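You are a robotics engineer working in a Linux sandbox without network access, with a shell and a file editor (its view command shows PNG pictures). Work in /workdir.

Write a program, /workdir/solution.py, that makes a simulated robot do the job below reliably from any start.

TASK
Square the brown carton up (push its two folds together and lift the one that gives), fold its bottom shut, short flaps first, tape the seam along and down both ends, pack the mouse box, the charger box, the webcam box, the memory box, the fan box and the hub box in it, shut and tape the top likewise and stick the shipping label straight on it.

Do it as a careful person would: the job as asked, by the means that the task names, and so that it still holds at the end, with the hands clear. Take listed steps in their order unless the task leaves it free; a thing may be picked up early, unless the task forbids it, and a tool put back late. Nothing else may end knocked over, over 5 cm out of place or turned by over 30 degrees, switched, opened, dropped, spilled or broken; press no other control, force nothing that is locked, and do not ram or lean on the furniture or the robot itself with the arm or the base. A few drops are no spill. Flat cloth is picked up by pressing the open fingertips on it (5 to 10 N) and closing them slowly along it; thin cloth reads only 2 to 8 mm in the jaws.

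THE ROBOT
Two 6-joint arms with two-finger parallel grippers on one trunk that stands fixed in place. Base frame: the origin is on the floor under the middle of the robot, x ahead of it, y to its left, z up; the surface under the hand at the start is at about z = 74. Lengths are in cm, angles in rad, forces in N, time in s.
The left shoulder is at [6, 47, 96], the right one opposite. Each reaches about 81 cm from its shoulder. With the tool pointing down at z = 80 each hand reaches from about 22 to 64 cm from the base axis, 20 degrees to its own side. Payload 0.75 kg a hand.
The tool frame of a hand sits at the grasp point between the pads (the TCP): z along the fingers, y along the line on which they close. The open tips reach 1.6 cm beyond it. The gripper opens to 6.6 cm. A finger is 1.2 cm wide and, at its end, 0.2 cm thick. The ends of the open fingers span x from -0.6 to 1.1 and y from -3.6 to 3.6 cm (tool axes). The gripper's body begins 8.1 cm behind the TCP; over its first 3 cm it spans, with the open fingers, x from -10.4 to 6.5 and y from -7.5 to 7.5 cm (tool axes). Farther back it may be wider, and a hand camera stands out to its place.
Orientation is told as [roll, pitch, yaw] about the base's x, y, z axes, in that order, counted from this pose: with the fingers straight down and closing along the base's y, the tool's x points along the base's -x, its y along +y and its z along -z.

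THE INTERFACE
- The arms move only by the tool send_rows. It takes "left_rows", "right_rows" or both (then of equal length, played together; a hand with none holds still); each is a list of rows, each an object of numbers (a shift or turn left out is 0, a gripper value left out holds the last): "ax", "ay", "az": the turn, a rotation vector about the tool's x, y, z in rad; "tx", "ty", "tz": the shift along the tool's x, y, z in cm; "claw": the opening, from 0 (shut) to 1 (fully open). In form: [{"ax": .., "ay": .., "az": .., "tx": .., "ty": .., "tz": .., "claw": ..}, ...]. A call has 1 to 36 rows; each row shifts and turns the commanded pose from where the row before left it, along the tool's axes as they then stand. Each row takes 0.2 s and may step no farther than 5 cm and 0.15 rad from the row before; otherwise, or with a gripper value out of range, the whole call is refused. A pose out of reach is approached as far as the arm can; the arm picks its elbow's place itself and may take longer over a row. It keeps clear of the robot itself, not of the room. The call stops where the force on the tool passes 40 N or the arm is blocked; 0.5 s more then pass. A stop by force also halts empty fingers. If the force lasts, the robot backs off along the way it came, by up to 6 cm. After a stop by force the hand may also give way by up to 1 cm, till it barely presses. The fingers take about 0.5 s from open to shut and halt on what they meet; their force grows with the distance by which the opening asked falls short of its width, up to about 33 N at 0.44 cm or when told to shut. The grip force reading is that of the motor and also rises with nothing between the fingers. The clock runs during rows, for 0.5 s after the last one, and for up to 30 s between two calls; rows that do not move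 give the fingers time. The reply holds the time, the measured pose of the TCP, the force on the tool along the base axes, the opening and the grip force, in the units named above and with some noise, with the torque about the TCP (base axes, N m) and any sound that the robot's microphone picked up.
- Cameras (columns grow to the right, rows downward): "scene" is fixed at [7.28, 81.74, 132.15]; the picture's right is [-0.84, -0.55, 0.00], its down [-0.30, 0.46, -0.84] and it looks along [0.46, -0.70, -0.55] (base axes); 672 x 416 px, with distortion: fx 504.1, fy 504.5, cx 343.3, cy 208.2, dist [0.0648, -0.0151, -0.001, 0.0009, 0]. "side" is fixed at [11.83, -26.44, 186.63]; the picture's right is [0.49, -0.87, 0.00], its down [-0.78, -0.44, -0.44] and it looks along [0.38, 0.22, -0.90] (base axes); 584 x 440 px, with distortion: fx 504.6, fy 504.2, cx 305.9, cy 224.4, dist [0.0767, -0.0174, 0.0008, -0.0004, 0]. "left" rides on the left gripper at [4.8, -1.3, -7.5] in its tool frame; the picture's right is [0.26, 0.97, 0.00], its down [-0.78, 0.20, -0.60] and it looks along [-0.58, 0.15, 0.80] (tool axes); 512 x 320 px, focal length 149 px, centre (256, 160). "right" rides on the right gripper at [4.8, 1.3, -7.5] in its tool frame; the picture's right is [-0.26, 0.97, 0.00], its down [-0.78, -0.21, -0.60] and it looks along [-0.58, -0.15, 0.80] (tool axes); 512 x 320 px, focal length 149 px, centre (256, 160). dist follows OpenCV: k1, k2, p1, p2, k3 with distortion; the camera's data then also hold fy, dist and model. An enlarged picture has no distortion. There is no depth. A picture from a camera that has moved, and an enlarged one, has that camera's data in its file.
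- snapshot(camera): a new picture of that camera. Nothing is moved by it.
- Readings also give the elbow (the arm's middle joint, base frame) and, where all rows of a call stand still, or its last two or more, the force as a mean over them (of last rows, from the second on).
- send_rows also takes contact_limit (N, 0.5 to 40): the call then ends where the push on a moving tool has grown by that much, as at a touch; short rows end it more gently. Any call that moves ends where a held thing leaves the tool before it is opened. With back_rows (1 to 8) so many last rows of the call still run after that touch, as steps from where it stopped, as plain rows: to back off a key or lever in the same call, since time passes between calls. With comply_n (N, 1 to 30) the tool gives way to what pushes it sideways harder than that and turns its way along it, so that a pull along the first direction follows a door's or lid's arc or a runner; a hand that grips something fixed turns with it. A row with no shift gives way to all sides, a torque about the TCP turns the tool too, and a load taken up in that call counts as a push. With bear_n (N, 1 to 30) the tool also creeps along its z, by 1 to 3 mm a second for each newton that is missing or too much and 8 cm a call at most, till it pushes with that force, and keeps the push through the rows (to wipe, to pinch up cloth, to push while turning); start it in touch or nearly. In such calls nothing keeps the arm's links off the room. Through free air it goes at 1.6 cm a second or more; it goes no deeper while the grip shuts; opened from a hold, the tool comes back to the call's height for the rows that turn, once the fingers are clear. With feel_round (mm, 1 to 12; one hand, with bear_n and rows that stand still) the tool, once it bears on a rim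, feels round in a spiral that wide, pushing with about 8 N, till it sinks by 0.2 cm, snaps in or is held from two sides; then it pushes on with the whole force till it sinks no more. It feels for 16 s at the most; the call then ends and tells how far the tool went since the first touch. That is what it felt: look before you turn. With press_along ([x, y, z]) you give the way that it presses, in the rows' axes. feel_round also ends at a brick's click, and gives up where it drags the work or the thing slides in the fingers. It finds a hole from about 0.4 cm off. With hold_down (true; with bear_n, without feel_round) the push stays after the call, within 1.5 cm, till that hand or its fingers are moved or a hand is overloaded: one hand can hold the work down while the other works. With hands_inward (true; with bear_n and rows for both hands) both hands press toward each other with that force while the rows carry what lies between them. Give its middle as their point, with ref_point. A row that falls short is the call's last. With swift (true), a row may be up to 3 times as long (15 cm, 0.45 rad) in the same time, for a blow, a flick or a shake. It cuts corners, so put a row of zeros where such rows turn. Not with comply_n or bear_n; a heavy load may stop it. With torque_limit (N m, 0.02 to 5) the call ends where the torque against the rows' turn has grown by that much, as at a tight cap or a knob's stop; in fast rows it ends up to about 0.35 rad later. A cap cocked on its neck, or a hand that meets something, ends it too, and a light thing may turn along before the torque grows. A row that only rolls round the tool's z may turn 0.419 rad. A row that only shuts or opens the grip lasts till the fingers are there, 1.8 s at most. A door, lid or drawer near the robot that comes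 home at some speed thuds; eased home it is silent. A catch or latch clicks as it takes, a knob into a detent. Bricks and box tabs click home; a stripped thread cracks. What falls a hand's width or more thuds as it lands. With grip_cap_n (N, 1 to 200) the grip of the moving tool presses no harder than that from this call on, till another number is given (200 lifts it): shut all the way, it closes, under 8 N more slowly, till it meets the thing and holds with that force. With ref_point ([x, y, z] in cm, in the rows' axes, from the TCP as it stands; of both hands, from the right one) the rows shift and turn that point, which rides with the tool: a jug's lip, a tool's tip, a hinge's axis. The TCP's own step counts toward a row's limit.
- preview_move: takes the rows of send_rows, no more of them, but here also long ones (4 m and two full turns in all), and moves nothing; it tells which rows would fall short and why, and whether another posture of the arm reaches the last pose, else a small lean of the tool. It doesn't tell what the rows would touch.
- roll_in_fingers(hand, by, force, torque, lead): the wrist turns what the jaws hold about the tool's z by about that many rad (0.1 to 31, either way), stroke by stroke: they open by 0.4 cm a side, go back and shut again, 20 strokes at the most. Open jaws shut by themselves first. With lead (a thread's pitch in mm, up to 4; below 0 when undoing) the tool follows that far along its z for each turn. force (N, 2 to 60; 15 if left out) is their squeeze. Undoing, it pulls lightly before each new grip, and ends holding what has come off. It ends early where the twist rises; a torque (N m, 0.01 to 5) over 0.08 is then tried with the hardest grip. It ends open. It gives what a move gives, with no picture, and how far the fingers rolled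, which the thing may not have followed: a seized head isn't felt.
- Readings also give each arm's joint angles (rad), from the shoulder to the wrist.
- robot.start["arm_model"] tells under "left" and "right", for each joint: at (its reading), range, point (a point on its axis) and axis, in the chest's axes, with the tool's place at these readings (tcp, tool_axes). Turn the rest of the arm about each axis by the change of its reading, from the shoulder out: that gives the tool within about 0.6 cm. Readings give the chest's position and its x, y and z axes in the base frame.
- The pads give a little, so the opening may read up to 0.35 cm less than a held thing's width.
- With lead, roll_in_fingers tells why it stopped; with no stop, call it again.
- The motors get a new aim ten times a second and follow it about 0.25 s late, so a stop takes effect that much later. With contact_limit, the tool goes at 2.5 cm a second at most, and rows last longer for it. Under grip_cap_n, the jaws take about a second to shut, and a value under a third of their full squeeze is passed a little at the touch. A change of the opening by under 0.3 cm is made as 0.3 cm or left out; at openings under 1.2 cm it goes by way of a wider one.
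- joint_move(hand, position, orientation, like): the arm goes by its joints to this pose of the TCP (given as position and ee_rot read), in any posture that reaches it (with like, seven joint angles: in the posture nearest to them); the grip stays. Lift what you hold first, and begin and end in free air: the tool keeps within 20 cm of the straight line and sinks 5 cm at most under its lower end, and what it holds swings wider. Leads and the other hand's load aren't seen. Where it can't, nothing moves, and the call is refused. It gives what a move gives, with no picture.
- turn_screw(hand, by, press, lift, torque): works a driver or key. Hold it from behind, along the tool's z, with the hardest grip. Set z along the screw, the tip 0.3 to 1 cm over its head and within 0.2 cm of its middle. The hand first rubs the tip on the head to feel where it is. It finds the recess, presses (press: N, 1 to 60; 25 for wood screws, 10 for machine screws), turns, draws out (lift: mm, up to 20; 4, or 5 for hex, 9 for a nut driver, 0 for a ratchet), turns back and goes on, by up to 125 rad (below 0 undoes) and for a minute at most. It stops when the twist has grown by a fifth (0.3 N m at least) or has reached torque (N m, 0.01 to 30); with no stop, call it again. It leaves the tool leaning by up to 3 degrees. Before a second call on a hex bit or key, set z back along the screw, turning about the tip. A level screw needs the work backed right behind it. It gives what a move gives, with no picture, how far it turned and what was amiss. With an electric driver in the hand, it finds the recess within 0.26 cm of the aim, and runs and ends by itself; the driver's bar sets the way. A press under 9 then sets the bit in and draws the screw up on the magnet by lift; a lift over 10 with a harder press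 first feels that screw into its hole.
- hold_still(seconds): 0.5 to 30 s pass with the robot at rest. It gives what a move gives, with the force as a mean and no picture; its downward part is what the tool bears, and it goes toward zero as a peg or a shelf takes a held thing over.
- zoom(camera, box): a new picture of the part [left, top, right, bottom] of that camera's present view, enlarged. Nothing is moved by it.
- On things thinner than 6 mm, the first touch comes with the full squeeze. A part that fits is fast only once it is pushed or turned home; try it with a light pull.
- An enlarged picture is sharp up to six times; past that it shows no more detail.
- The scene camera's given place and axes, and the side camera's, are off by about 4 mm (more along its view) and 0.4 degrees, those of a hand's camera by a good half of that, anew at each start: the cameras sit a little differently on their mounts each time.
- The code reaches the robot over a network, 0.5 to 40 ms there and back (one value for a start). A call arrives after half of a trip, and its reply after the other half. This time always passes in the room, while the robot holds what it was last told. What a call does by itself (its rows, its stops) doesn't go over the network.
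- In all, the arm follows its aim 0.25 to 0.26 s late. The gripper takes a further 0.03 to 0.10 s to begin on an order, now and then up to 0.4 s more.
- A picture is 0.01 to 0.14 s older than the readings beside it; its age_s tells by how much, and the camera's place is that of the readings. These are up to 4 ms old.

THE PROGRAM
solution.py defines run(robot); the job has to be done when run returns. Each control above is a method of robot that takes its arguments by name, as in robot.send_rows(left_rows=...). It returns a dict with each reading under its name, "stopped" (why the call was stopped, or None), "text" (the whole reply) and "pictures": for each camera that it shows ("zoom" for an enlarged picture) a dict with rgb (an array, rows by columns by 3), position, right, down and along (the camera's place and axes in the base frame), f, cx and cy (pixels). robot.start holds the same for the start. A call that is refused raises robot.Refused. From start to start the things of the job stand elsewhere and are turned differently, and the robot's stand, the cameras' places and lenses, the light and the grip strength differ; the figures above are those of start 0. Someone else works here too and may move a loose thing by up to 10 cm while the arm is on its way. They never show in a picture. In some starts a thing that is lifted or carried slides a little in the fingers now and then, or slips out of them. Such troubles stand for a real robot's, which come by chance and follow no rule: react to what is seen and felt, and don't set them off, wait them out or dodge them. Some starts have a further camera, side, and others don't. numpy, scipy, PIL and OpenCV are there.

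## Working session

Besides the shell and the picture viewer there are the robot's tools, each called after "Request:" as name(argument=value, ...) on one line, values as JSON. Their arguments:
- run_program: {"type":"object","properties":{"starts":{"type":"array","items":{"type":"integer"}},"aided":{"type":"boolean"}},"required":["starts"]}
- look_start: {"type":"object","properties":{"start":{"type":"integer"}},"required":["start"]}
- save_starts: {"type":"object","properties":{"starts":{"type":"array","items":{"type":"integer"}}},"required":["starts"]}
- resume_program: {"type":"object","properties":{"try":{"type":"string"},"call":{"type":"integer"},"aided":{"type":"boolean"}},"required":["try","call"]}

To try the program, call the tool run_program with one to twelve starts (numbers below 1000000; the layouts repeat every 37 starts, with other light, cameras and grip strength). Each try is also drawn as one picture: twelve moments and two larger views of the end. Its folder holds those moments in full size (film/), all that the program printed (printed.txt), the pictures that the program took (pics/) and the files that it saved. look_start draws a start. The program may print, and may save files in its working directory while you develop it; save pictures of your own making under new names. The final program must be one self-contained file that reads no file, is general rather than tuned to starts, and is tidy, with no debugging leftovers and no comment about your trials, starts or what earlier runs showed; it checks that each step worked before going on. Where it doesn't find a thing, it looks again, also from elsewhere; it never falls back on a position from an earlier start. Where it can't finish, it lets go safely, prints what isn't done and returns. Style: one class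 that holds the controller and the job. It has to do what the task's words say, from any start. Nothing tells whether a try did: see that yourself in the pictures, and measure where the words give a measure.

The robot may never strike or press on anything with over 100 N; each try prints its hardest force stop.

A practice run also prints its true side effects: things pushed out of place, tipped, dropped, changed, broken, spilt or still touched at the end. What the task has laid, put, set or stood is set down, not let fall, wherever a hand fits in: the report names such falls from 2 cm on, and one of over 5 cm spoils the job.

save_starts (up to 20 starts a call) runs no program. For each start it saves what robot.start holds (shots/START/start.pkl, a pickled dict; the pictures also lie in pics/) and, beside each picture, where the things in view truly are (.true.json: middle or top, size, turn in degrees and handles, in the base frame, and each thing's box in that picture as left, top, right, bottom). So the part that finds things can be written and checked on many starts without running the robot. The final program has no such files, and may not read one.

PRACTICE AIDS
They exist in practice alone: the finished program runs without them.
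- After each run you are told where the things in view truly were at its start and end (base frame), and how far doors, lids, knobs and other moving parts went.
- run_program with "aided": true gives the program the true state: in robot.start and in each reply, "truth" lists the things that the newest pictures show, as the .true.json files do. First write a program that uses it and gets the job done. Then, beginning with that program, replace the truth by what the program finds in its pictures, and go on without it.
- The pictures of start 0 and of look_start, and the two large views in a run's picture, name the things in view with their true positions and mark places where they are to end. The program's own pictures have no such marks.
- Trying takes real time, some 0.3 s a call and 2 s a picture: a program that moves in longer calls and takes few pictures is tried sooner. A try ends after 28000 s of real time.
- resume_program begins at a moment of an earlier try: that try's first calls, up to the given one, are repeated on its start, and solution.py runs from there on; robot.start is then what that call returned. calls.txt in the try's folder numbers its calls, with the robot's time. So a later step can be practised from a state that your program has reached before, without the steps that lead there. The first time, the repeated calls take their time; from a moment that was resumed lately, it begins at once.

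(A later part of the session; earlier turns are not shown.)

```bash
cd /workdir && cat p/f_look.py; cat tail.py
```

```text
    # ------------------------------------------------------------ looking

    def picture(self, camera, box):
        joints = self.joints(camera) if camera in HANDS else None
        hidden = np.vstack([PLATFORM] + [grown(self.arm_solids(hand), .3) for hand in HANDS])
        view = view_of(camera, self.robot.zoom(camera=camera, box=box)['pictures']['zoom'], joints, hidden)
        view.pose, view.wood = camera_pose(view, self.error[camera]), self.wood.get(camera)
        return view

    def look(self, point, radius, hands=(), fixed=True):
        """Enlarged pictures of what is round the point, from these hands and from the fixed cameras."""
        views = []
        for camera, picture in self.cameras.items():
            if camera in hands or fixed and camera not in HANDS:
                eye, axes = compose(self.at(camera), self.mount[camera]) if camera in HANDS else self.mount[camera]
                local, size = (point - eye) @ axes, vec(*picture['rgb'].shape[1::-1])
                scale = picture['f'] / max(local[2], 1)
                middle, half = local[:2] * scale + (picture['cx'], picture['cy']), radius * scale * vec(1.3, 1)
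                low, high = np.clip([middle - half, middle + half], 0, size)
                if local[2] > 1 and (high - low).min() > 12:
                    views.append(self.picture(camera, np.r_[low, high].astype(int).tolist()))
        return views

    def look_around(self):
        """Pictures of the whole table, from the fixed cameras and from many postures of the free hands."""
        free = [hand for hand in HANDS if not self.arm[hand].held]
        self.park(*free)
        views = [view for point in ((48, 38, 76), (62, 3, 82), (48, -36, 76)) for view in self.look(vec(*point), 24)]
        for hand in free:
            for joints in CALIBRATION_POSTURES * MIRROR[hand]:
                if gap_between(hand_points(self.tool(hand, joints), FULL_OPENING), self.solids()) > 4:
                    self.travel(hand, joints)
                    self.wait(.5)
                    views.append(self.picture(hand, [76, 0, 436, 225]))
            self.park(hand)
        return views

    def peer(self, hand, eyes, point):
        """Takes a hand's camera to the first of these places that it can reach, facing the point."""
        obstacles = self.obstacles(hand)
        for eye, roll in itertools.product(eyes, np.radians((0, 30, -30, 60, -60, 90, -90, 120, -120))):
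            axes = axes_from(point - eye, np.cross(point - eye, UP)) @ turn(UP * roll) @ turn(-.35 * AHEAD)
            pose = compose((eye, axes), inverse(self.mount[hand]))
            joints = backward(hand, pose, self.error[hand], margin=.1)
            if joints is not None and gap_between(hand_points(pose, FULL_OPENING), obstacles) > 2:
                return self.travel(hand, joints, FULL_OPENING)
        raise RuntimeError('the hand finds no place to look from')

    def spot(self, name, item, views, half=None, loose=(), slack=0.):
        """The thing as the views show it, near its place or in a field round that; None if they do not."""
        axes = np.abs(item.pose[1].T)
        freedom = np.r_[axes @ ON_TABLE[:3], axes @ ON_TABLE[3:], [.1 * (i in loose) for i in range(len(item.angles))]]
        match = best_match(item, views, self.solids(name), freedom, half)
        return match if match and match.rating + slack > (.87 if name == 'carton' else .97) else None

    def find(self, name, hands=(), loose=()):
        """Looks where a thing is expected, then round about, then from many places."""
        item = self.things[name]
        ends = corners(solids_of(item)).reshape(-1, 3)
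        middle, radius = ends.mean(0), norm(np.ptp(ends, axis=0)) * .45 + 3
        match = (self.spot(name, item, self.look(middle, radius, hands), None, loose)
                 or self.spot(name, item, self.look(middle, radius + 12, hands), (13, 13), loose)
                 or self.spot(name, item, self.look_around(), (35, 60), loose))
        if not match:
            raise RuntimeError(f'the {name} is not to be seen')
        self.things[name] = thing(match.kind, match.pose[0], 0, match.angles, match.pose[1])
        for hand, arm in self.arm.items():
            if arm.held == name:
                self.hold(hand, name, arm.load)
        return self.things[name]

    def find_fallen(self, name, hand):
        """Looks for a thing that has slipped out of the hand: on the table, or on or in the carton."""
        place, axes = self.things[name].pose
        rest = TABLE + (BOXES[name][2] / 2 if name in BOXES else REST_HEIGHT[name])
        guesses = [thing(name, at_height(place, rest + height), heading(axes[:, 0])) for height in (0, .9, 3.2, 4.5)]
        self.things[name], carton = guesses[0], solids_of(self.things['carton'])
        views = self.look(guesses[0].pose[0], 20, [hand], fixed=False)
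        self.park(hand)
        views += self.look(guesses[0].pose[0], 20)
        matches = [match for match in (self.spot(name, guess, views, (14, 14)) for guess in guesses) if match
                   and (match.pose[0][2] < rest + .5) == (gap_between(at_height(match.pose[0], TABLE + .4)[None], carton) > .5)]
        if matches:
            place, axes = max(matches, key=lambda match: match.rating).pose
            self.things[name] = thing(name, place, axes=axes)

    def hover(self, name, runs, opening=None):
        """Brings the hands to the first of their poses at a thing, and makes sure that it is there."""
        for _ in range(4):
            before = self.things[name].pose
            for hand, poses in runs.items():
                self.approach(hand, poses, before, opening)
            after = self.find(name, list(runs)).pose
            if apart(before, after) < 2:
                return after
        raise RuntimeError(f'the {name} does not stay in place')

    def close_in(self, hand, name, grasp, opening, height):
        """Brings the open fingers close above their place on a thing, and makes sure that it is still there."""
        for _ in range(3):
            frame = self.hover(name, {hand: [shifted(grasp, (height + 4) * UP), grasp]}, opening)
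            self.move({hand: [shifted(grasp, height * UP)]}, 10, frame)
            self.settle(hand)
            if apart(frame, self.find(name, [hand]).pose) < .6:
                return frame
        raise RuntimeError(f'the {name} does not stay in place')

    def gauge(self, hand, freedom):
        """Looks how the held thing sits in the fingers."""
        arm = self.arm[hand]
        item = self.things[arm.held]
        radius = norm(np.ptp(corners(solids_of(item)).reshape(-1, 3), axis=0)) / 2 + 3
        match = fit(item, self.look(item.pose[0], radius, [hand]), self.solids(arm.held), freedom, (2., 1., .5))
        if match.quality > .5:
            item.pose = match.pose
            self.hold(hand, arm.held, arm.load)

    def learn_table(self, views, solids):
        """Learns the colour that the wood has in each camera, and where it gives way to the white table on the left."""
        def colours(points, images):
            return np.vstack([np.zeros((0, 3))] + [sample(image, project(view, points)[None])[0][in_sight(view, points, solids)]
                                                   for view, image in images])

        for camera in self.cameras:
            seen = colours(grid(vec(50, -4, TABLE), 17, 52, 2).reshape(-1, 3), [(view, view.rgb) for view in views if view.camera == camera])
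            self.wood[camera] = np.median(np.vstack([seen, 255 * WOOD]), 0)
        for view in views:
            view.wood = self.wood[view.camera]
        images = [(view, np.dstack(balanced(view))) for view in views]
        for strip in grid(vec(50, 58, TABLE), 18, 16, 1):
            self.wood_end, saturation = strip[0, 1], colours(strip, images)[:, 1]
            if np.sum(saturation < .16) > .7 * len(saturation):
                break

    def survey(self):
        """Calibrates arms and cameras against each other, and finds the things."""
        for hand in HANDS:
            self.sync(hand)
        self.things = {}
        views = self.look_around()
        rays = matched_rays(views)
        if adjust(views, self.error, rays, (.08, .04, .02, .01, .005, .003)) < 100:
            raise RuntimeError('the cameras share too little to be calibrated')

        def locate(name, guess, half):
            match = self.spot(name, guess, views, half, slack=.2)
            if not match:
                raise RuntimeError(f'the {name} is not to be seen')
            self.things[name] = match

        flat = thing('lying', (40, 8, TABLE), -SQUARE, (np.radians(88), 0, 0, 0, 0))
        self.learn_table(views, grown(solids_of(flat), 4))
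        locate('carton', flat, (22, 25))
        self.learn_table(views, grown(self.solids(), 1))
        locate('gun', thing('gun', (44, -32, TABLE + REST_HEIGHT['gun'])), (20, 28))
        locate('feeder', thing('feeder', (52, -46, TABLE + REST_HEIGHT['feeder'])), (26, 24))
        for name in 'mouse', 'webcam', 'memory', 'fan', 'charger', 'hub':
            locate(name, thing(name, (52, self.wood_end / 2 - 14, TABLE + BOXES[name][2] / 2)), (24, self.wood_end / 2 + 10))
        for _ in range(2):
            adjust(views, self.error, rays, (.003, .002), list(self.things.values()))
            for name, item in self.things.items():
                self.things[name] = fit(item, views, self.solids(name), np.r_[ON_TABLE, 0 * item.angles], (.6, .4))
        self.things = {name: thing(item.kind, item.pose[0], 0, item.angles, item.pose[1]) for name, item in self.things.items()}
        self.lay_out_work()



# ======================= DEV TAIL
import pickle, sys, time, traceback, re, os
np.set_printoptions(precision=2, suppress=True, linewidth=190)
LOG = open('log.txt', 'w', buffering=1)
JL = open('joints.txt', 'w', buffering=1)
def log(*a): print(*a, file=LOG)
def caller():
    f = sys._getframe(2); out = []
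    while f and len(out) < 3:
        n = f.f_code.co_name
        if n not in ('move', 'play', 'find', 'spot', 'move_gun', 'wrapped', 'run', 'work', '<lambda>', 'call', 'attempt'): out.append('%s:%d' % (n, f.f_lineno))
        if n == 'wrapped': break
        f = f.f_back
    return ' '.join(out)
class Proxy:
    def __init__(s, r): s.r = r; s.n = 0; s.start = r.start; s.Refused = r.Refused; s.T = {}; s.t = 0; s.fresh = {}
    def __getattr__(s, k):
        def call(**kw):
            try: out = getattr(s.r, k)(**kw)
            except s.Refused as e: log('  REFUSED', k, str(e)[:200]); raise
            s.n += 1; s.t = out.get('t', s.t)
            for t in out.get('truth') or []: s.T[t['name']] = t; s.fresh[t['name']] = s.n
            for l in out['text'].split('\n'):
                if 'heard' in l or 'out of reach' in l: log('   ', s.n, l[:160])
            if out.get('stopped'): log('  STOPPED', s.n, out['stopped'])
            return out
        return call
def truth_of(P, name, item):
    T = P.robot.T; ok = lambda n: n in T and P.robot.fresh[n] > P.robot.n - 6
    def d(c, yaw, per):
        return 'err %s %.1f' % (item.pose[0] - c, np.degrees(wrap(heading(item.pose[1][:, 0]) - np.radians(yaw), per)))
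    if name in BOXES and ok(name + ' box'):
        t = T[name + ' box']; return d(t['centre'], t['yaw'], SQUARE) + ' tilt %s' % t.get('tilt')
    if name == 'gun' and ok('red tape gun'): t = T['red tape gun']; return d(t['centre'], t['yaw'], 2 * np.pi) + ' tilt %s' % t.get('tilt')
    if name in ('feeder', 'label') and ok('shipping label'): t = T['shipping label']; return d(t['centre'], t['yaw'], SQUARE)
    if name == 'carton':
        s = ''
        if ok('brown carton'):
            t = T['brown carton']; s = 'T %s %s' % (t['centre'], t['yaw'])
            if item.kind == 'lying': s = d(t['centre'], t['yaw'], SQUARE)
            else:
                c = [compose(item.pose, (k * HALF_WIDTH * mix(ACROSS, AHEAD, item.angles[0]) + k * .15 * ACROSS, np.eye(3)))[0] for k in (1, -1)]
                c = min(c, key=lambda c: norm(c - t['centre'])); s = 'err %s %.1f' % (c - t['centre'], np.degrees(wrap(heading(item.pose[1][:, 0]) - np.radians(t['yaw']), SQUARE)))
        return s + ' ' + ' '.join('%s%s=%.0f' % (n.split()[2][0] + n.split()[2][1], n.split()[3][0], t['now']) for n, t in sorted(T.items()) if 'now' in t and 'carton' in n and ok(n))
    return ''
def overlay(views, items, name):
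    ims = []
    for v in views[:8]:
        im = v.rgb[..., ::-1].copy()
        for it in items:
            e = world_edges(it); m = edge_marks(v, e, solids_of(it), .5)
            for a, b in project(v, e[m.index]) if m else (): cv2.line(im, tuple((a * 16).astype(int).tolist()), tuple(((a + .6 * (b - a)) * 16).astype(int).tolist()), (255, 0, 255), 1, cv2.LINE_AA, 4)
        ims.append(cv2.resize(im, (int(330 * im.shape[1] / im.shape[0]), 330), interpolation=cv2.INTER_AREA))
    if ims: cv2.imwrite(name + '.jpg', np.hstack(ims))
def show(item): return '%s %s yaw %.1f%s' % (item.kind, item.pose[0], np.degrees(heading(item.pose[1][:, 0])), ' %s' % np.degrees(item.angles).round() if len(item.angles) else '')
def keep(views):
    return [SimpleNamespace(**{**vars(v), 'shades': None, 'rgb': cv2.imencode('.jpg', v.rgb, [1, 97])[1]}) for v in views]
def bare(it): return thing(it.kind, it.pose[0], 0, it.angles, it.pose[1])
def dump(s, f): pickle.dump(({**{k: v for k, v in vars(s).items() if k not in ('robot', 'last')}, 'things': {n: bare(t) for n, t in s.things.items()}}, s.robot.n), open(f, 'wb'))
class Dev(Packer):
    def spot(s, name, item, views, *a, **k):
        global best_match
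        real, got = best_match, []
        def spy(*a, **k): got.append(real(*a, **k)); return got[-1]
        best_match = spy
        try: m = super().spot(name, item, views, *a, **k)
        finally: best_match = real
        g = m or got[-1]; tag = 'f%04d_%s' % (s.robot.n, name)
        if g:
            log('  ', s.robot.n, 'spot' if m else 'MISS', name, show(g), 'q%.2f c%.2f' % (g.quality, getattr(g, 'colour', 0)), 'moved %.1f' % norm(g.pose[0] - item.pose[0]), '|', truth_of(s, name, g), '|', caller())
            if len(views) < 9: overlay(views, [g], tag)
        else: log('  ', s.robot.n, 'NOTHING', name)
        if (len(views) < 9 or not m) and OPT.get('keep'): pickle.dump((name, bare(item), keep(views), a, s.solids(name), s.robot.T), open(tag + '.pkl', 'wb'))
        return m
    def look(s, *a, **k):
        s.last = super().look(*a, **k); return s.last
    def gauge(s, hand, *a, **k):
        name = s.arm[hand].held; before = s.arm[hand].grasp; it = s.things[name]; old = thing(it.kind, it.pose[0], 0, it.angles, it.pose[1])
        out = super().gauge(hand, *a, **k); g = s.arm[hand].grasp; tag = 'f%04d_held' % s.robot.n
        log('  ', s.robot.n, 'gauge', name, 'slid', before[1].T @ (g[0] - before[0]), np.degrees(turn_of(before[1].T @ g[1])).round(1), 'w %.2f' % s.width(hand), '|', truth_of(s, name, s.things[name]), '|', caller())
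        overlay(s.last, [s.things[name]], tag)
        if OPT.get('keep'): pickle.dump((name, old, keep(s.last), a, s.solids(name), s.robot.T), open(tag + '.pkl', 'wb'))
        return out
    def check_tape(s):
        views = []; look = s.look
        s.look = lambda *a, **k: (views.append(look(*a, **k)), views[-1])[1]
        def tracer(frame, ev, arg):
            if frame.f_code.co_name != 'check_tape': return None
            if ev == 'return' and 'excess' in frame.f_locals: log('   tape', frame.f_locals['excess'])
            return tracer
        sys.settrace(tracer)
        try: super().check_tape()
        finally:
            sys.settrace(None); del s.look
            if len(views) > 1: overlay(sum(views, []), [], 'f%04d_tape' % s.robot.n)
    def play(s, paths, *a, **k):
        try: return super().play(paths, *a, **k)
        finally:
            for h in paths: a = s.arm[h]; JL.write(' '.join([str(s.robot.n), h, sys._getframe(1).f_code.co_name, str(a.load)] + ['%.5f' % x for x in np.r_[a.wish, s.joints(h), a.way, a.bias]]) + '\n')
            if OPT.get('v', 1): log('    .', s.robot.n, 't%.0f' % s.robot.t, ' '.join('%s %s lag%s F%s w%.2f%s' % (h[0], s.at(h)[0].round(1), s.lag(h).round(1), np.round(s.reading[h + '_force']), s.width(h), ' T%.2f h%.1f' % (s.reading[h + '_torque'][1], s.roller_height()) if s.arm[h].held == 'gun' else '') for h in paths), caller())
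            if OPT.get('film') and s.robot.n >= OPT['film'] and sys._getframe(1).f_code.co_name != 'settle':
                n = s.robot.n; overlay(Packer.look(s, np.mean([s.at(h)[0] for h in paths], 0), OPT.get('rad', 12)), [], 'f%04d_film' % n); s.robot.n = n
            if s.robot.n >= OPT.get('stop', 1e9): raise SystemExit
    def recover(s):
        if OPT.get('tries') == 0: raise SystemExit
        s.last = None
        log('RECOVER', s.robot.n)
        try: return super().recover()
        except Exception as e:
            dump(s, 'e%d.pkl' % s.robot.n); log('ERROR rec', s.robot.n, repr(e), ['%s:%d' % (x.name, x.lineno) for x in traceback.extract_tb(e.__traceback__)[1:] if x.name not in ('play', 'spot')]); raise
    def steps(s):
        def wrap_step(i, title, step):
            def wrapped():
                s.last = None
                if i not in s.saved: dump(s, 's%d.pkl' % i)
                s.saved.append(i)
                log('STEP', i, title, 'wood_end %s y0 %.0f' % (s.wood_end, s.flat_place[0][1]) if i == 1 else '', 'call', s.robot.n, 't %.0f' % s.robot.t, 'real %.0f' % (time.time() - T0))
                try: return step()
                except Exception as e:
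                    dump(s, 'e%d.pkl' % s.robot.n); log('ERROR', i, s.robot.n, repr(e), ['%s:%d' % (x.name, x.lineno) for x in traceback.extract_tb(e.__traceback__)[1:] if x.name not in ('play', 'spot')]); raise
            return title, wrapped
        return [wrap_step(i, *st) for i, st in enumerate(super().steps())][OPT.get('from', 0):OPT.get('to', 99)]
T0 = time.time()
def run(robot):
    P = Proxy(robot)
    if 'state' in OPT:
        p = Dev.__new__(Dev); d, P.n = pickle.load(open(OPT['state'], 'rb')); p.gun_home = None; vars(p).update(d); p.robot = P; p.resumed = True
    else:
        if OPT.get('noside'): P.start = {**P.start, 'pictures': {k: v for k, v in P.start['pictures'].items() if k != 'side'}}
        p = Dev(P)
    p.saved = []
    try:
        if 'pre' in OPT: exec(open('/workdir/x/%s.py' % OPT['pre']).read(), {**globals(), 's': p})
        p.work()
    except SystemExit: log('stopped as asked')
    except Exception as e: log('ABORT', traceback.format_exc()[-900:] if not isinstance(e, RuntimeError) else e)
    log('END call', P.n, 't %.0f' % P.t, 'real %.0f' % (time.time() - T0))
```

```bash
cd /workdir && cat x/vt.py | head -60; cat px; nproc; free -g | head -2
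```

```text
"""./px vt RUNGLOB PATTERN [shift]: replays saved spot calls"""
from off import *
def views_of(V):
    for v in V:
        v.rgb=cv2.imdecode(v.rgb,1); v.shades=np.log(v.rgb.astype('f4')+30)
    return V
def error(name,m,T):
    k={'gun':'red tape gun','feeder':'shipping label','label':'shipping label','carton':'brown carton'}.get(name,name+' box')
    if k not in T: return None
    t=T[k]; c=m.pose[0]; a=0
    if name=='carton':
        if m.kind!='lying': c=min([compose(m.pose,(s*HALF_WIDTH*mix(ACROSS,AHEAD,m.angles[0])+s*.15*ACROSS,np.eye(3)))[0] for s in (1,-1)],key=lambda c:norm(c-t['centre']))
        w=T.get('brown carton left wall'); a=abs(90-w['now'])-abs(np.degrees(m.angles[0])) if w else 0
    return norm((c-t['centre'])[:2]),np.degrees(wrap(heading(m.pose[1][:,0])-np.radians(t['yaw']),SQUARE)),a
def freedom_of(item,loose):
    axes=np.abs(item.pose[1].T); return np.r_[axes@ON_TABLE[:3],axes@ON_TABLE[3:],[.1*(i in loose) for i in range(len(item.angles))]]
if sys.argv[0].endswith('vt.py'):
    shift=float(sys.argv[3]) if len(sys.argv)>3 else 0; rng=np.random.default_rng(1); R=[]; t0=time.time()
    for f in sorted(glob.glob(f'runs/{sys.argv[1]}/f*_{sys.argv[2]}.pkl')):
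        if 'held' in f: continue
        name,item,V,a,others,T=pickle.load(open(f,'rb')); V=views_of(V); half,loose=(list(a)+[None,()][len(a):])[:2]
        if shift:
            if half is not None: continue
            item=thing(item.kind,item.pose[0]+shift*mix(AHEAD,ACROSS,rng.uniform(0,7)),0,item.angles,turn(UP*rng.uniform(-.5,.5))@item.pose[1])
        m=best_match(item,V,others,freedom_of(item,loose),half)
        e=error(name,m,T) if m else None
        if e is None: continue
        good=e[0]<.8 and abs(e[1])<3.5 and abs(e[2])<4; R.append((name in BOXES,good,m.quality,m.colour))
        if (good and (m.quality+m.colour<1.3)) or (not good and (m.quality+m.colour>.9 or not shift)): print(f[5:-4],'good' if good else 'BAD','q%.2f c%.2f'%(m.quality,m.colour),np.round(e,1),half or '')
    R=np.array(R); print(len(R),'good',R[:,1].sum(),'%.0fs'%(time.time()-t0))
#!/bin/bash
cd /workdir; f=$1; shift; PYTHONPATH=$PYTHONPATH:/workdir python3 x/$f.py "$@"
2
               total        used        free      shared  buff/cache   available
Mem:               3           0           3           0           0           3
```

```bash
cd /workdir && cat dry2.py | head -120; cat dryall
```

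```text
"""ideal robot, known things: reach and clearance of the whole job. python3 dry2.py [layouts]"""
import glob,pickle,sys,time,traceback
exec(''.join(open(f).read() for f in sorted(glob.glob('/workdir/p/[a-z]_*.py'))))
np.set_printoptions(precision=2,suppress=True,linewidth=170)
LAY=pickle.load(open('st/layouts.pkl','rb'))
class Fake:
    class Refused(Exception): pass
    def __init__(s,n): s.start=pickle.load(open(f'/workdir/shots/{n}/start.pkl','rb')); s.n=0; s.rows=0; s.w={h:6.6 for h in HANDS}
    def rep(s):
        s.n+=1; r=dict(s.start)
        for h in HANDS: r[h+'_joint angles']=np.insert(s.p.arm[h].wish*MIRROR[h],2,0); r[h+'_width']=s.w[h]
        return r
    def send_rows(s,**kw):
        for h in HANDS:
            rows=kw.get(h+'_rows')
            if rows and 'claw' in rows[0]:
                s.w[h]=rows[0]['claw']*6.6
                if s.w[h]==0:
                    f=sys._getframe(4); n=f.f_code.co_name
                    if n=='take_box': L=f.f_locals; s.w[h]=BOXES[L['name']][np.abs(L['grasp'][1][:2,1]).argmax()]-.1
                    if n=='pinch': s.w[h]=.23
                    if n=='grip_gun': s.w[h]=2.1
        s.rows+=len(rows or kw['left_rows']); return s.rep()
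    def __getattr__(s,k): return lambda **kw: s.rep()
class Dry(Packer):
    def survey(s): s.park(*HANDS); s.things=s.lay; s.wood_end=62; s.lay_out_work()
    def find(s,name,*a): s.robot.n+=2; return s.things[name]
    def gauge(s,*a): pass
    def check_packed(s,*a): pass
    def check_tape(s,*a): pass
    def feel_roller(s): pass
    def tape_end(s,side,tilt,torque):
        s.roll(6,(13.3*side,-3.3-.8*side,tilt)); free=s.aim(RIGHT); tw=lambda r:compose(shifted(free,r*UP-1.9*side*AHEAD),(0*UP,turn(UP*side*.5)))
        pose=s.things['gun'].pose; s.move({RIGHT:[tw(r) for r in ((0,-.5,3) if side>0 else (0,1.5,-2.3))]+[shifted(free,(4.5 if side>0 else 1.2)*UP)]})
    def attempt(s,*a):
        for f in a: f()
        return True
    def look(s,*a): return []
    def spot(s,name,item,*a): return None if name=='feeder' else item
    def play(s,paths,opening=None):
        f=sys._getframe(1)
        while f.f_code.co_name in('move','move_gun','roll','settle','grip','release','travel','approach','park','hover','close_in','carry_tube','pass_straight_wrist','<listcomp>'): f=f.f_back
        where=f.f_code.co_name
        for i in range(0,max(map(len,paths.values())),2):
            Q={h:paths[h][i] if h in paths else s.arm[h].wish for h in HANDS}
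            for h in paths:
                a=s.arm[h]; pose,el,wr,_=forward(h,Q[h]); w=s.width(h); o=RIGHT if h==LEFT else LEFT
                P=hand_points(pose,w); body=P[len(P)-len(BODY_POINTS):]
                G={n:gap_between(P,solids_of(t)) for n,t in s.things.items() if n!=a.held and n!='carton' and not(where=='take_box' and n==f.f_locals['name']) and not(n=='gun' and 'gun' in where) and not(n=='feeder' and 'label' in where) and not (n in BOXES and n==f.f_locals.get('name'))}
                G['table']=body[:,2].min()-74; G['plat']=min(gap_between(P,PLATFORM),gap_between(np.linspace(el,wr,7),PLATFORM[:1])-4); G['arm']=gap_between(P,arm_solids(o,Q[o],NO_ERROR,s.width(o)))
                if a.held=='gun':
                    gp=lattice(placed(shape('gun',())[0],compose(pose,a.grasp)),3); G['gun-feeder']=gap_between(gp,solids_of(s.things['feeder'])); G['gun-arm']=gap_between(gp,arm_solids(o,Q[o],NO_ERROR,0))
                    if where not in('tape_seam','tape_end'): G['gun-carton']=gap_between(np.vstack([gp,P]),solids_of(s.things['carton']))
                    G['torque']=132-1.53*norm((wr-SHOULDER[h])[:2])-.85*norm((pose[0]-SHOULDER[h])[:2])+1
                if where in('pack','take_box','set_box_down','peel_label','take_gun','grip_gun'): G['carton']=gap_between(body,solids_of(s.things['carton']))
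                G['q5']=abs(Q[h][4])*5 if sys._getframe(1).f_code.co_name=='move' else 9
                for k,g in G.items():
                    key=(where,h[0],k)
                    if g<min(.5,s.worst.get(key,(9,))[0]): s.worst[key]=g,f.f_lineno
        super().play(paths,opening)
for n in [int(a) for a in sys.argv[1:]] or range(37):
    r=Fake(n); p=r.p=Dry(r); p.lay=LAY[n]; p.worst={}; t=time.time()
    g=p.lay['gun']; k=0
    try: p.work(); end='ok'
    except Exception as e: end='FAIL %s @ %s'%(e,[f'{x.name}:{x.line[:50]}' for x in traceback.extract_tb(e.__traceback__)[2:4]] if not isinstance(e,RuntimeError) else [f'{x.name}:{x.lineno}' for x in traceback.extract_tb(e.__traceback__)[2:]])
    print(n,end,'y0 %.0f'%p.flat_place[0][1],'calls',r.n,'rows',r.rows,'%.0fs'%(time.time()-t),' '.join('%s/%s/%s:%.1f@%d'%(*k,*v) for k,v in p.worst.items()),flush=True)
#!/bin/bash
(python3 dry2.py $(seq 0 2 36) > /tmp/a.txt &  python3 dry2.py $(seq 1 2 36) > /tmp/b.txt; wait); sort -n /tmp/a.txt /tmp/b.txt | sed -E 's/calls [0-9]+ rows [0-9]+ [0-9]+s//' | grep -vE '^[0-9]+ ok y0 [0-9]+ *$' | cut -c1-250
```

```bash
cd /workdir && sed -i 's/def look(s,\*a): return \[\]/def look(s,*a,**k): return []/; s/def spot(s,name,item,\*a): /def spot(s,name,item,*a,**k): /; s/    def check_tape(s,\*a): pass/    def check_tape(s,*a):\n        try: Packer.check_tape(s)\n        except RuntimeError as e:\n            if "tape" not in str(e): raise/' dry2.py && (timeout 500 ./px vt '088*' carton > /tmp/v1.txt 2>&1 & (for n in gun feeder mouse webcam memory fan charger label; do echo == $n; timeout 200 ./px vt '088*' $n; done) > /tmp/v2.txt 2>&1; wait); cat /tmp/v1.txt /tmp/v2.txt
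```

```text
088_start14/f0126_carton good q0.76 c0.17 [ 0.2 -0.6  0. ] 
088_start14/f0130_carton good q0.68 c0.16 [ 0.2 -0.6  0. ] (13, 13)
088_start14/f0196_carton good q0.75 c0.20 [ 0.2 -0.1  0. ] 
088_start14/f0200_carton good q0.71 c0.19 [ 0.2 -0.2  0. ] (13, 13)
088_start14/f0264_carton good q0.77 c0.38 [0.2 0.1 0. ] 
088_start14/f0276_carton good q0.76 c0.18 [ 0.2 -0.3  0.3] 
088_start14/f0280_carton BAD q0.28 c0.02 [ 9.1 40.2 16.1] (13, 13)
088_start14/f0344_carton good q0.75 c0.18 [ 0.3 -0.6 -0. ] 
088_start14/f0347_carton BAD q0.50 c0.11 [10.  -0.9 -0. ] (13, 13)
088_start14/f0357_carton good q0.83 c0.20 [ 0.3 -0.4 -0.2] 
088_start14/f0364_carton good q0.82 c0.07 [ 0.3 -0.3 -0.3] 
088_start14/f0367_carton BAD q0.56 c0.06 [10.1  0.8 -0.3] (13, 13)
088_start14/f0422_carton BAD q0.35 c0.20 [ 2.2 -0.2 -0.3] (35, 60)
088_start14/f0431_carton good q0.80 c0.07 [ 0.2 -0.3  1. ] 
088_start14/f0433_carton BAD q0.43 c0.06 [2.7 0.4 1.4] (13, 13)
088_start14/f0491_carton good q0.82 c0.09 [ 0.3 -0.3 -0.1] 
088_start14/f0494_carton BAD q0.32 c0.14 [ 1.5 19.3 -0.1] (13, 13)
088_start14/f0549_carton BAD q0.36 c0.23 [ 2.8  0.  -0.1] (35, 60)
088_start14/f0558_carton good q0.81 c0.08 [ 0.3 -0.6  1.3] 
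088_start14/f0560_carton BAD q0.52 c0.03 [10.6 -0.4 -0.1] (13, 13)
088_start14/f0618_carton good q0.81 c0.06 [ 0.2 -0.3 -0.1] 
088_start14/f0621_carton BAD q0.26 c0.12 [ 5.8 40.  -0.1] (13, 13)
088_start14/f0676_carton BAD q0.35 c0.21 [ 2.2 -0.  -0.1] (35, 60)
088_start14/f0685_carton good q0.80 c0.06 [ 0.2 -0.3  0. ] 
088_start14/f0687_carton BAD q0.44 c0.06 [2.7 0.7 1.9] (13, 13)
088_start14/f0745_carton good q0.83 c0.05 [ 0.3 -0.2 -0.1] 
088_start14/f0748_carton BAD q0.35 c0.03 [ 7.3 -6.3 -0.1] (13, 13)
088_start14/f0803_carton BAD q0.35 c0.19 [ 1.6 -0.  -0.1] (35, 60)
088_start14/f0812_carton good q0.79 c0.07 [ 0.2 -0.3  1. ] 
088_start14/f0814_carton BAD q0.44 c0.08 [2.8 0.7 2.1] (13, 13)
088_start17/f0742_carton good q0.79 c0.41 [ 0.1 -0.6  0. ] 
088_start17/f0765_carton good q0.77 c0.45 [ 0.1 -0.5 -0.1] 
088_start17/f0788_carton good q0.84 c0.38 [ 0.1 -0.5 -0.1] 
088_start20/f0273_carton BAD q0.42 c0.37 [  2.8 -16.1   0.4] 
088_start21/f0697_carton good q0.73 c0.57 [0.3 0.7 0.2] 
088_start22/f0181_carton good q0.72 c0.58 [ 0.2 -0.6  0.2] 
088_start22/f0203_carton good q0.72 c0.54 [0.2 0.3 0.1] 
088_start22/f0224_carton good q0.75 c0.47 [ 0.1 -0.2  0.7] 
088_start22/f0254_carton BAD q0.91 c0.64 [ 0.1 -0.1 -5.4] 
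088_start22/f0258_carton BAD q0.91 c0.59 [ 0.1 -0.4 -5.1] 
259 good 242.0 330s
== gun
088_start12/f0275_gun good q0.98 c0.32 [ 0.5 -0.5  0. ] 
088_start12/f0279_gun good q0.93 c0.34 [ 0.5 -0.2  0. ] 
088_start21/f0274_gun good q0.98 c0.30 [0.3 0.5 0. ] 
088_start21/f0278_gun good q0.94 c0.31 [0.3 0.5 0. ] 
45 good 45.0 8s
== feeder
088_start17/f0763_feeder BAD q0.72 c-0.03 [2.6 0.6 0. ] 
088_start18/f0060_feeder good q0.60 c0.62 [0.2 0.1 0. ] (26, 24)
088_start18/f0128_feeder good q0.63 c0.64 [ 0.1 -0.2  0. ] (26, 24)
088_start18/f0196_feeder good q0.57 c0.55 [ 0.1 -0.4  0. ] (26, 24)
088_start18/f0264_feeder good q0.59 c0.52 [ 0.2 -0.2  0. ] (26, 24)
088_start21/f0716_feeder BAD q0.71 c-0.21 [2.7 0.1 0. ] 
8 good 6.0 12s
== mouse
088_start21/f0124_mouse BAD q0.67 c0.11 [2.6 0.8 0. ] 
31 good 30.0 3s
== webcam
28 good 28.0 3s
== memory
088_start17/f0102_memory good q0.67 c0.30 [ 0.4 -2.7  0. ] (14, 14)
14 good 14.0 1s
== fan
29 good 29.0 3s
== charger
17 good 17.0 2s
== label
2 good 2.0 0s
```

```bash
cd /workdir && python3 dry2.py 3 24 2>&1 | tail -5 && ./build keep=1
```

```text
3 ok y0 12 calls 439 rows 3199 16s nudge_to_wall/l/webcam:-0.3@1433
24 ok y0 16 calls 422 rows 3018 15s nudge_to_wall/l/webcam:-0.3@1433
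```

```bash
cd /workdir && (./dryall > /tmp/dry.txt 2>&1 &) ; sleep 1; echo started
```

```text
started
```

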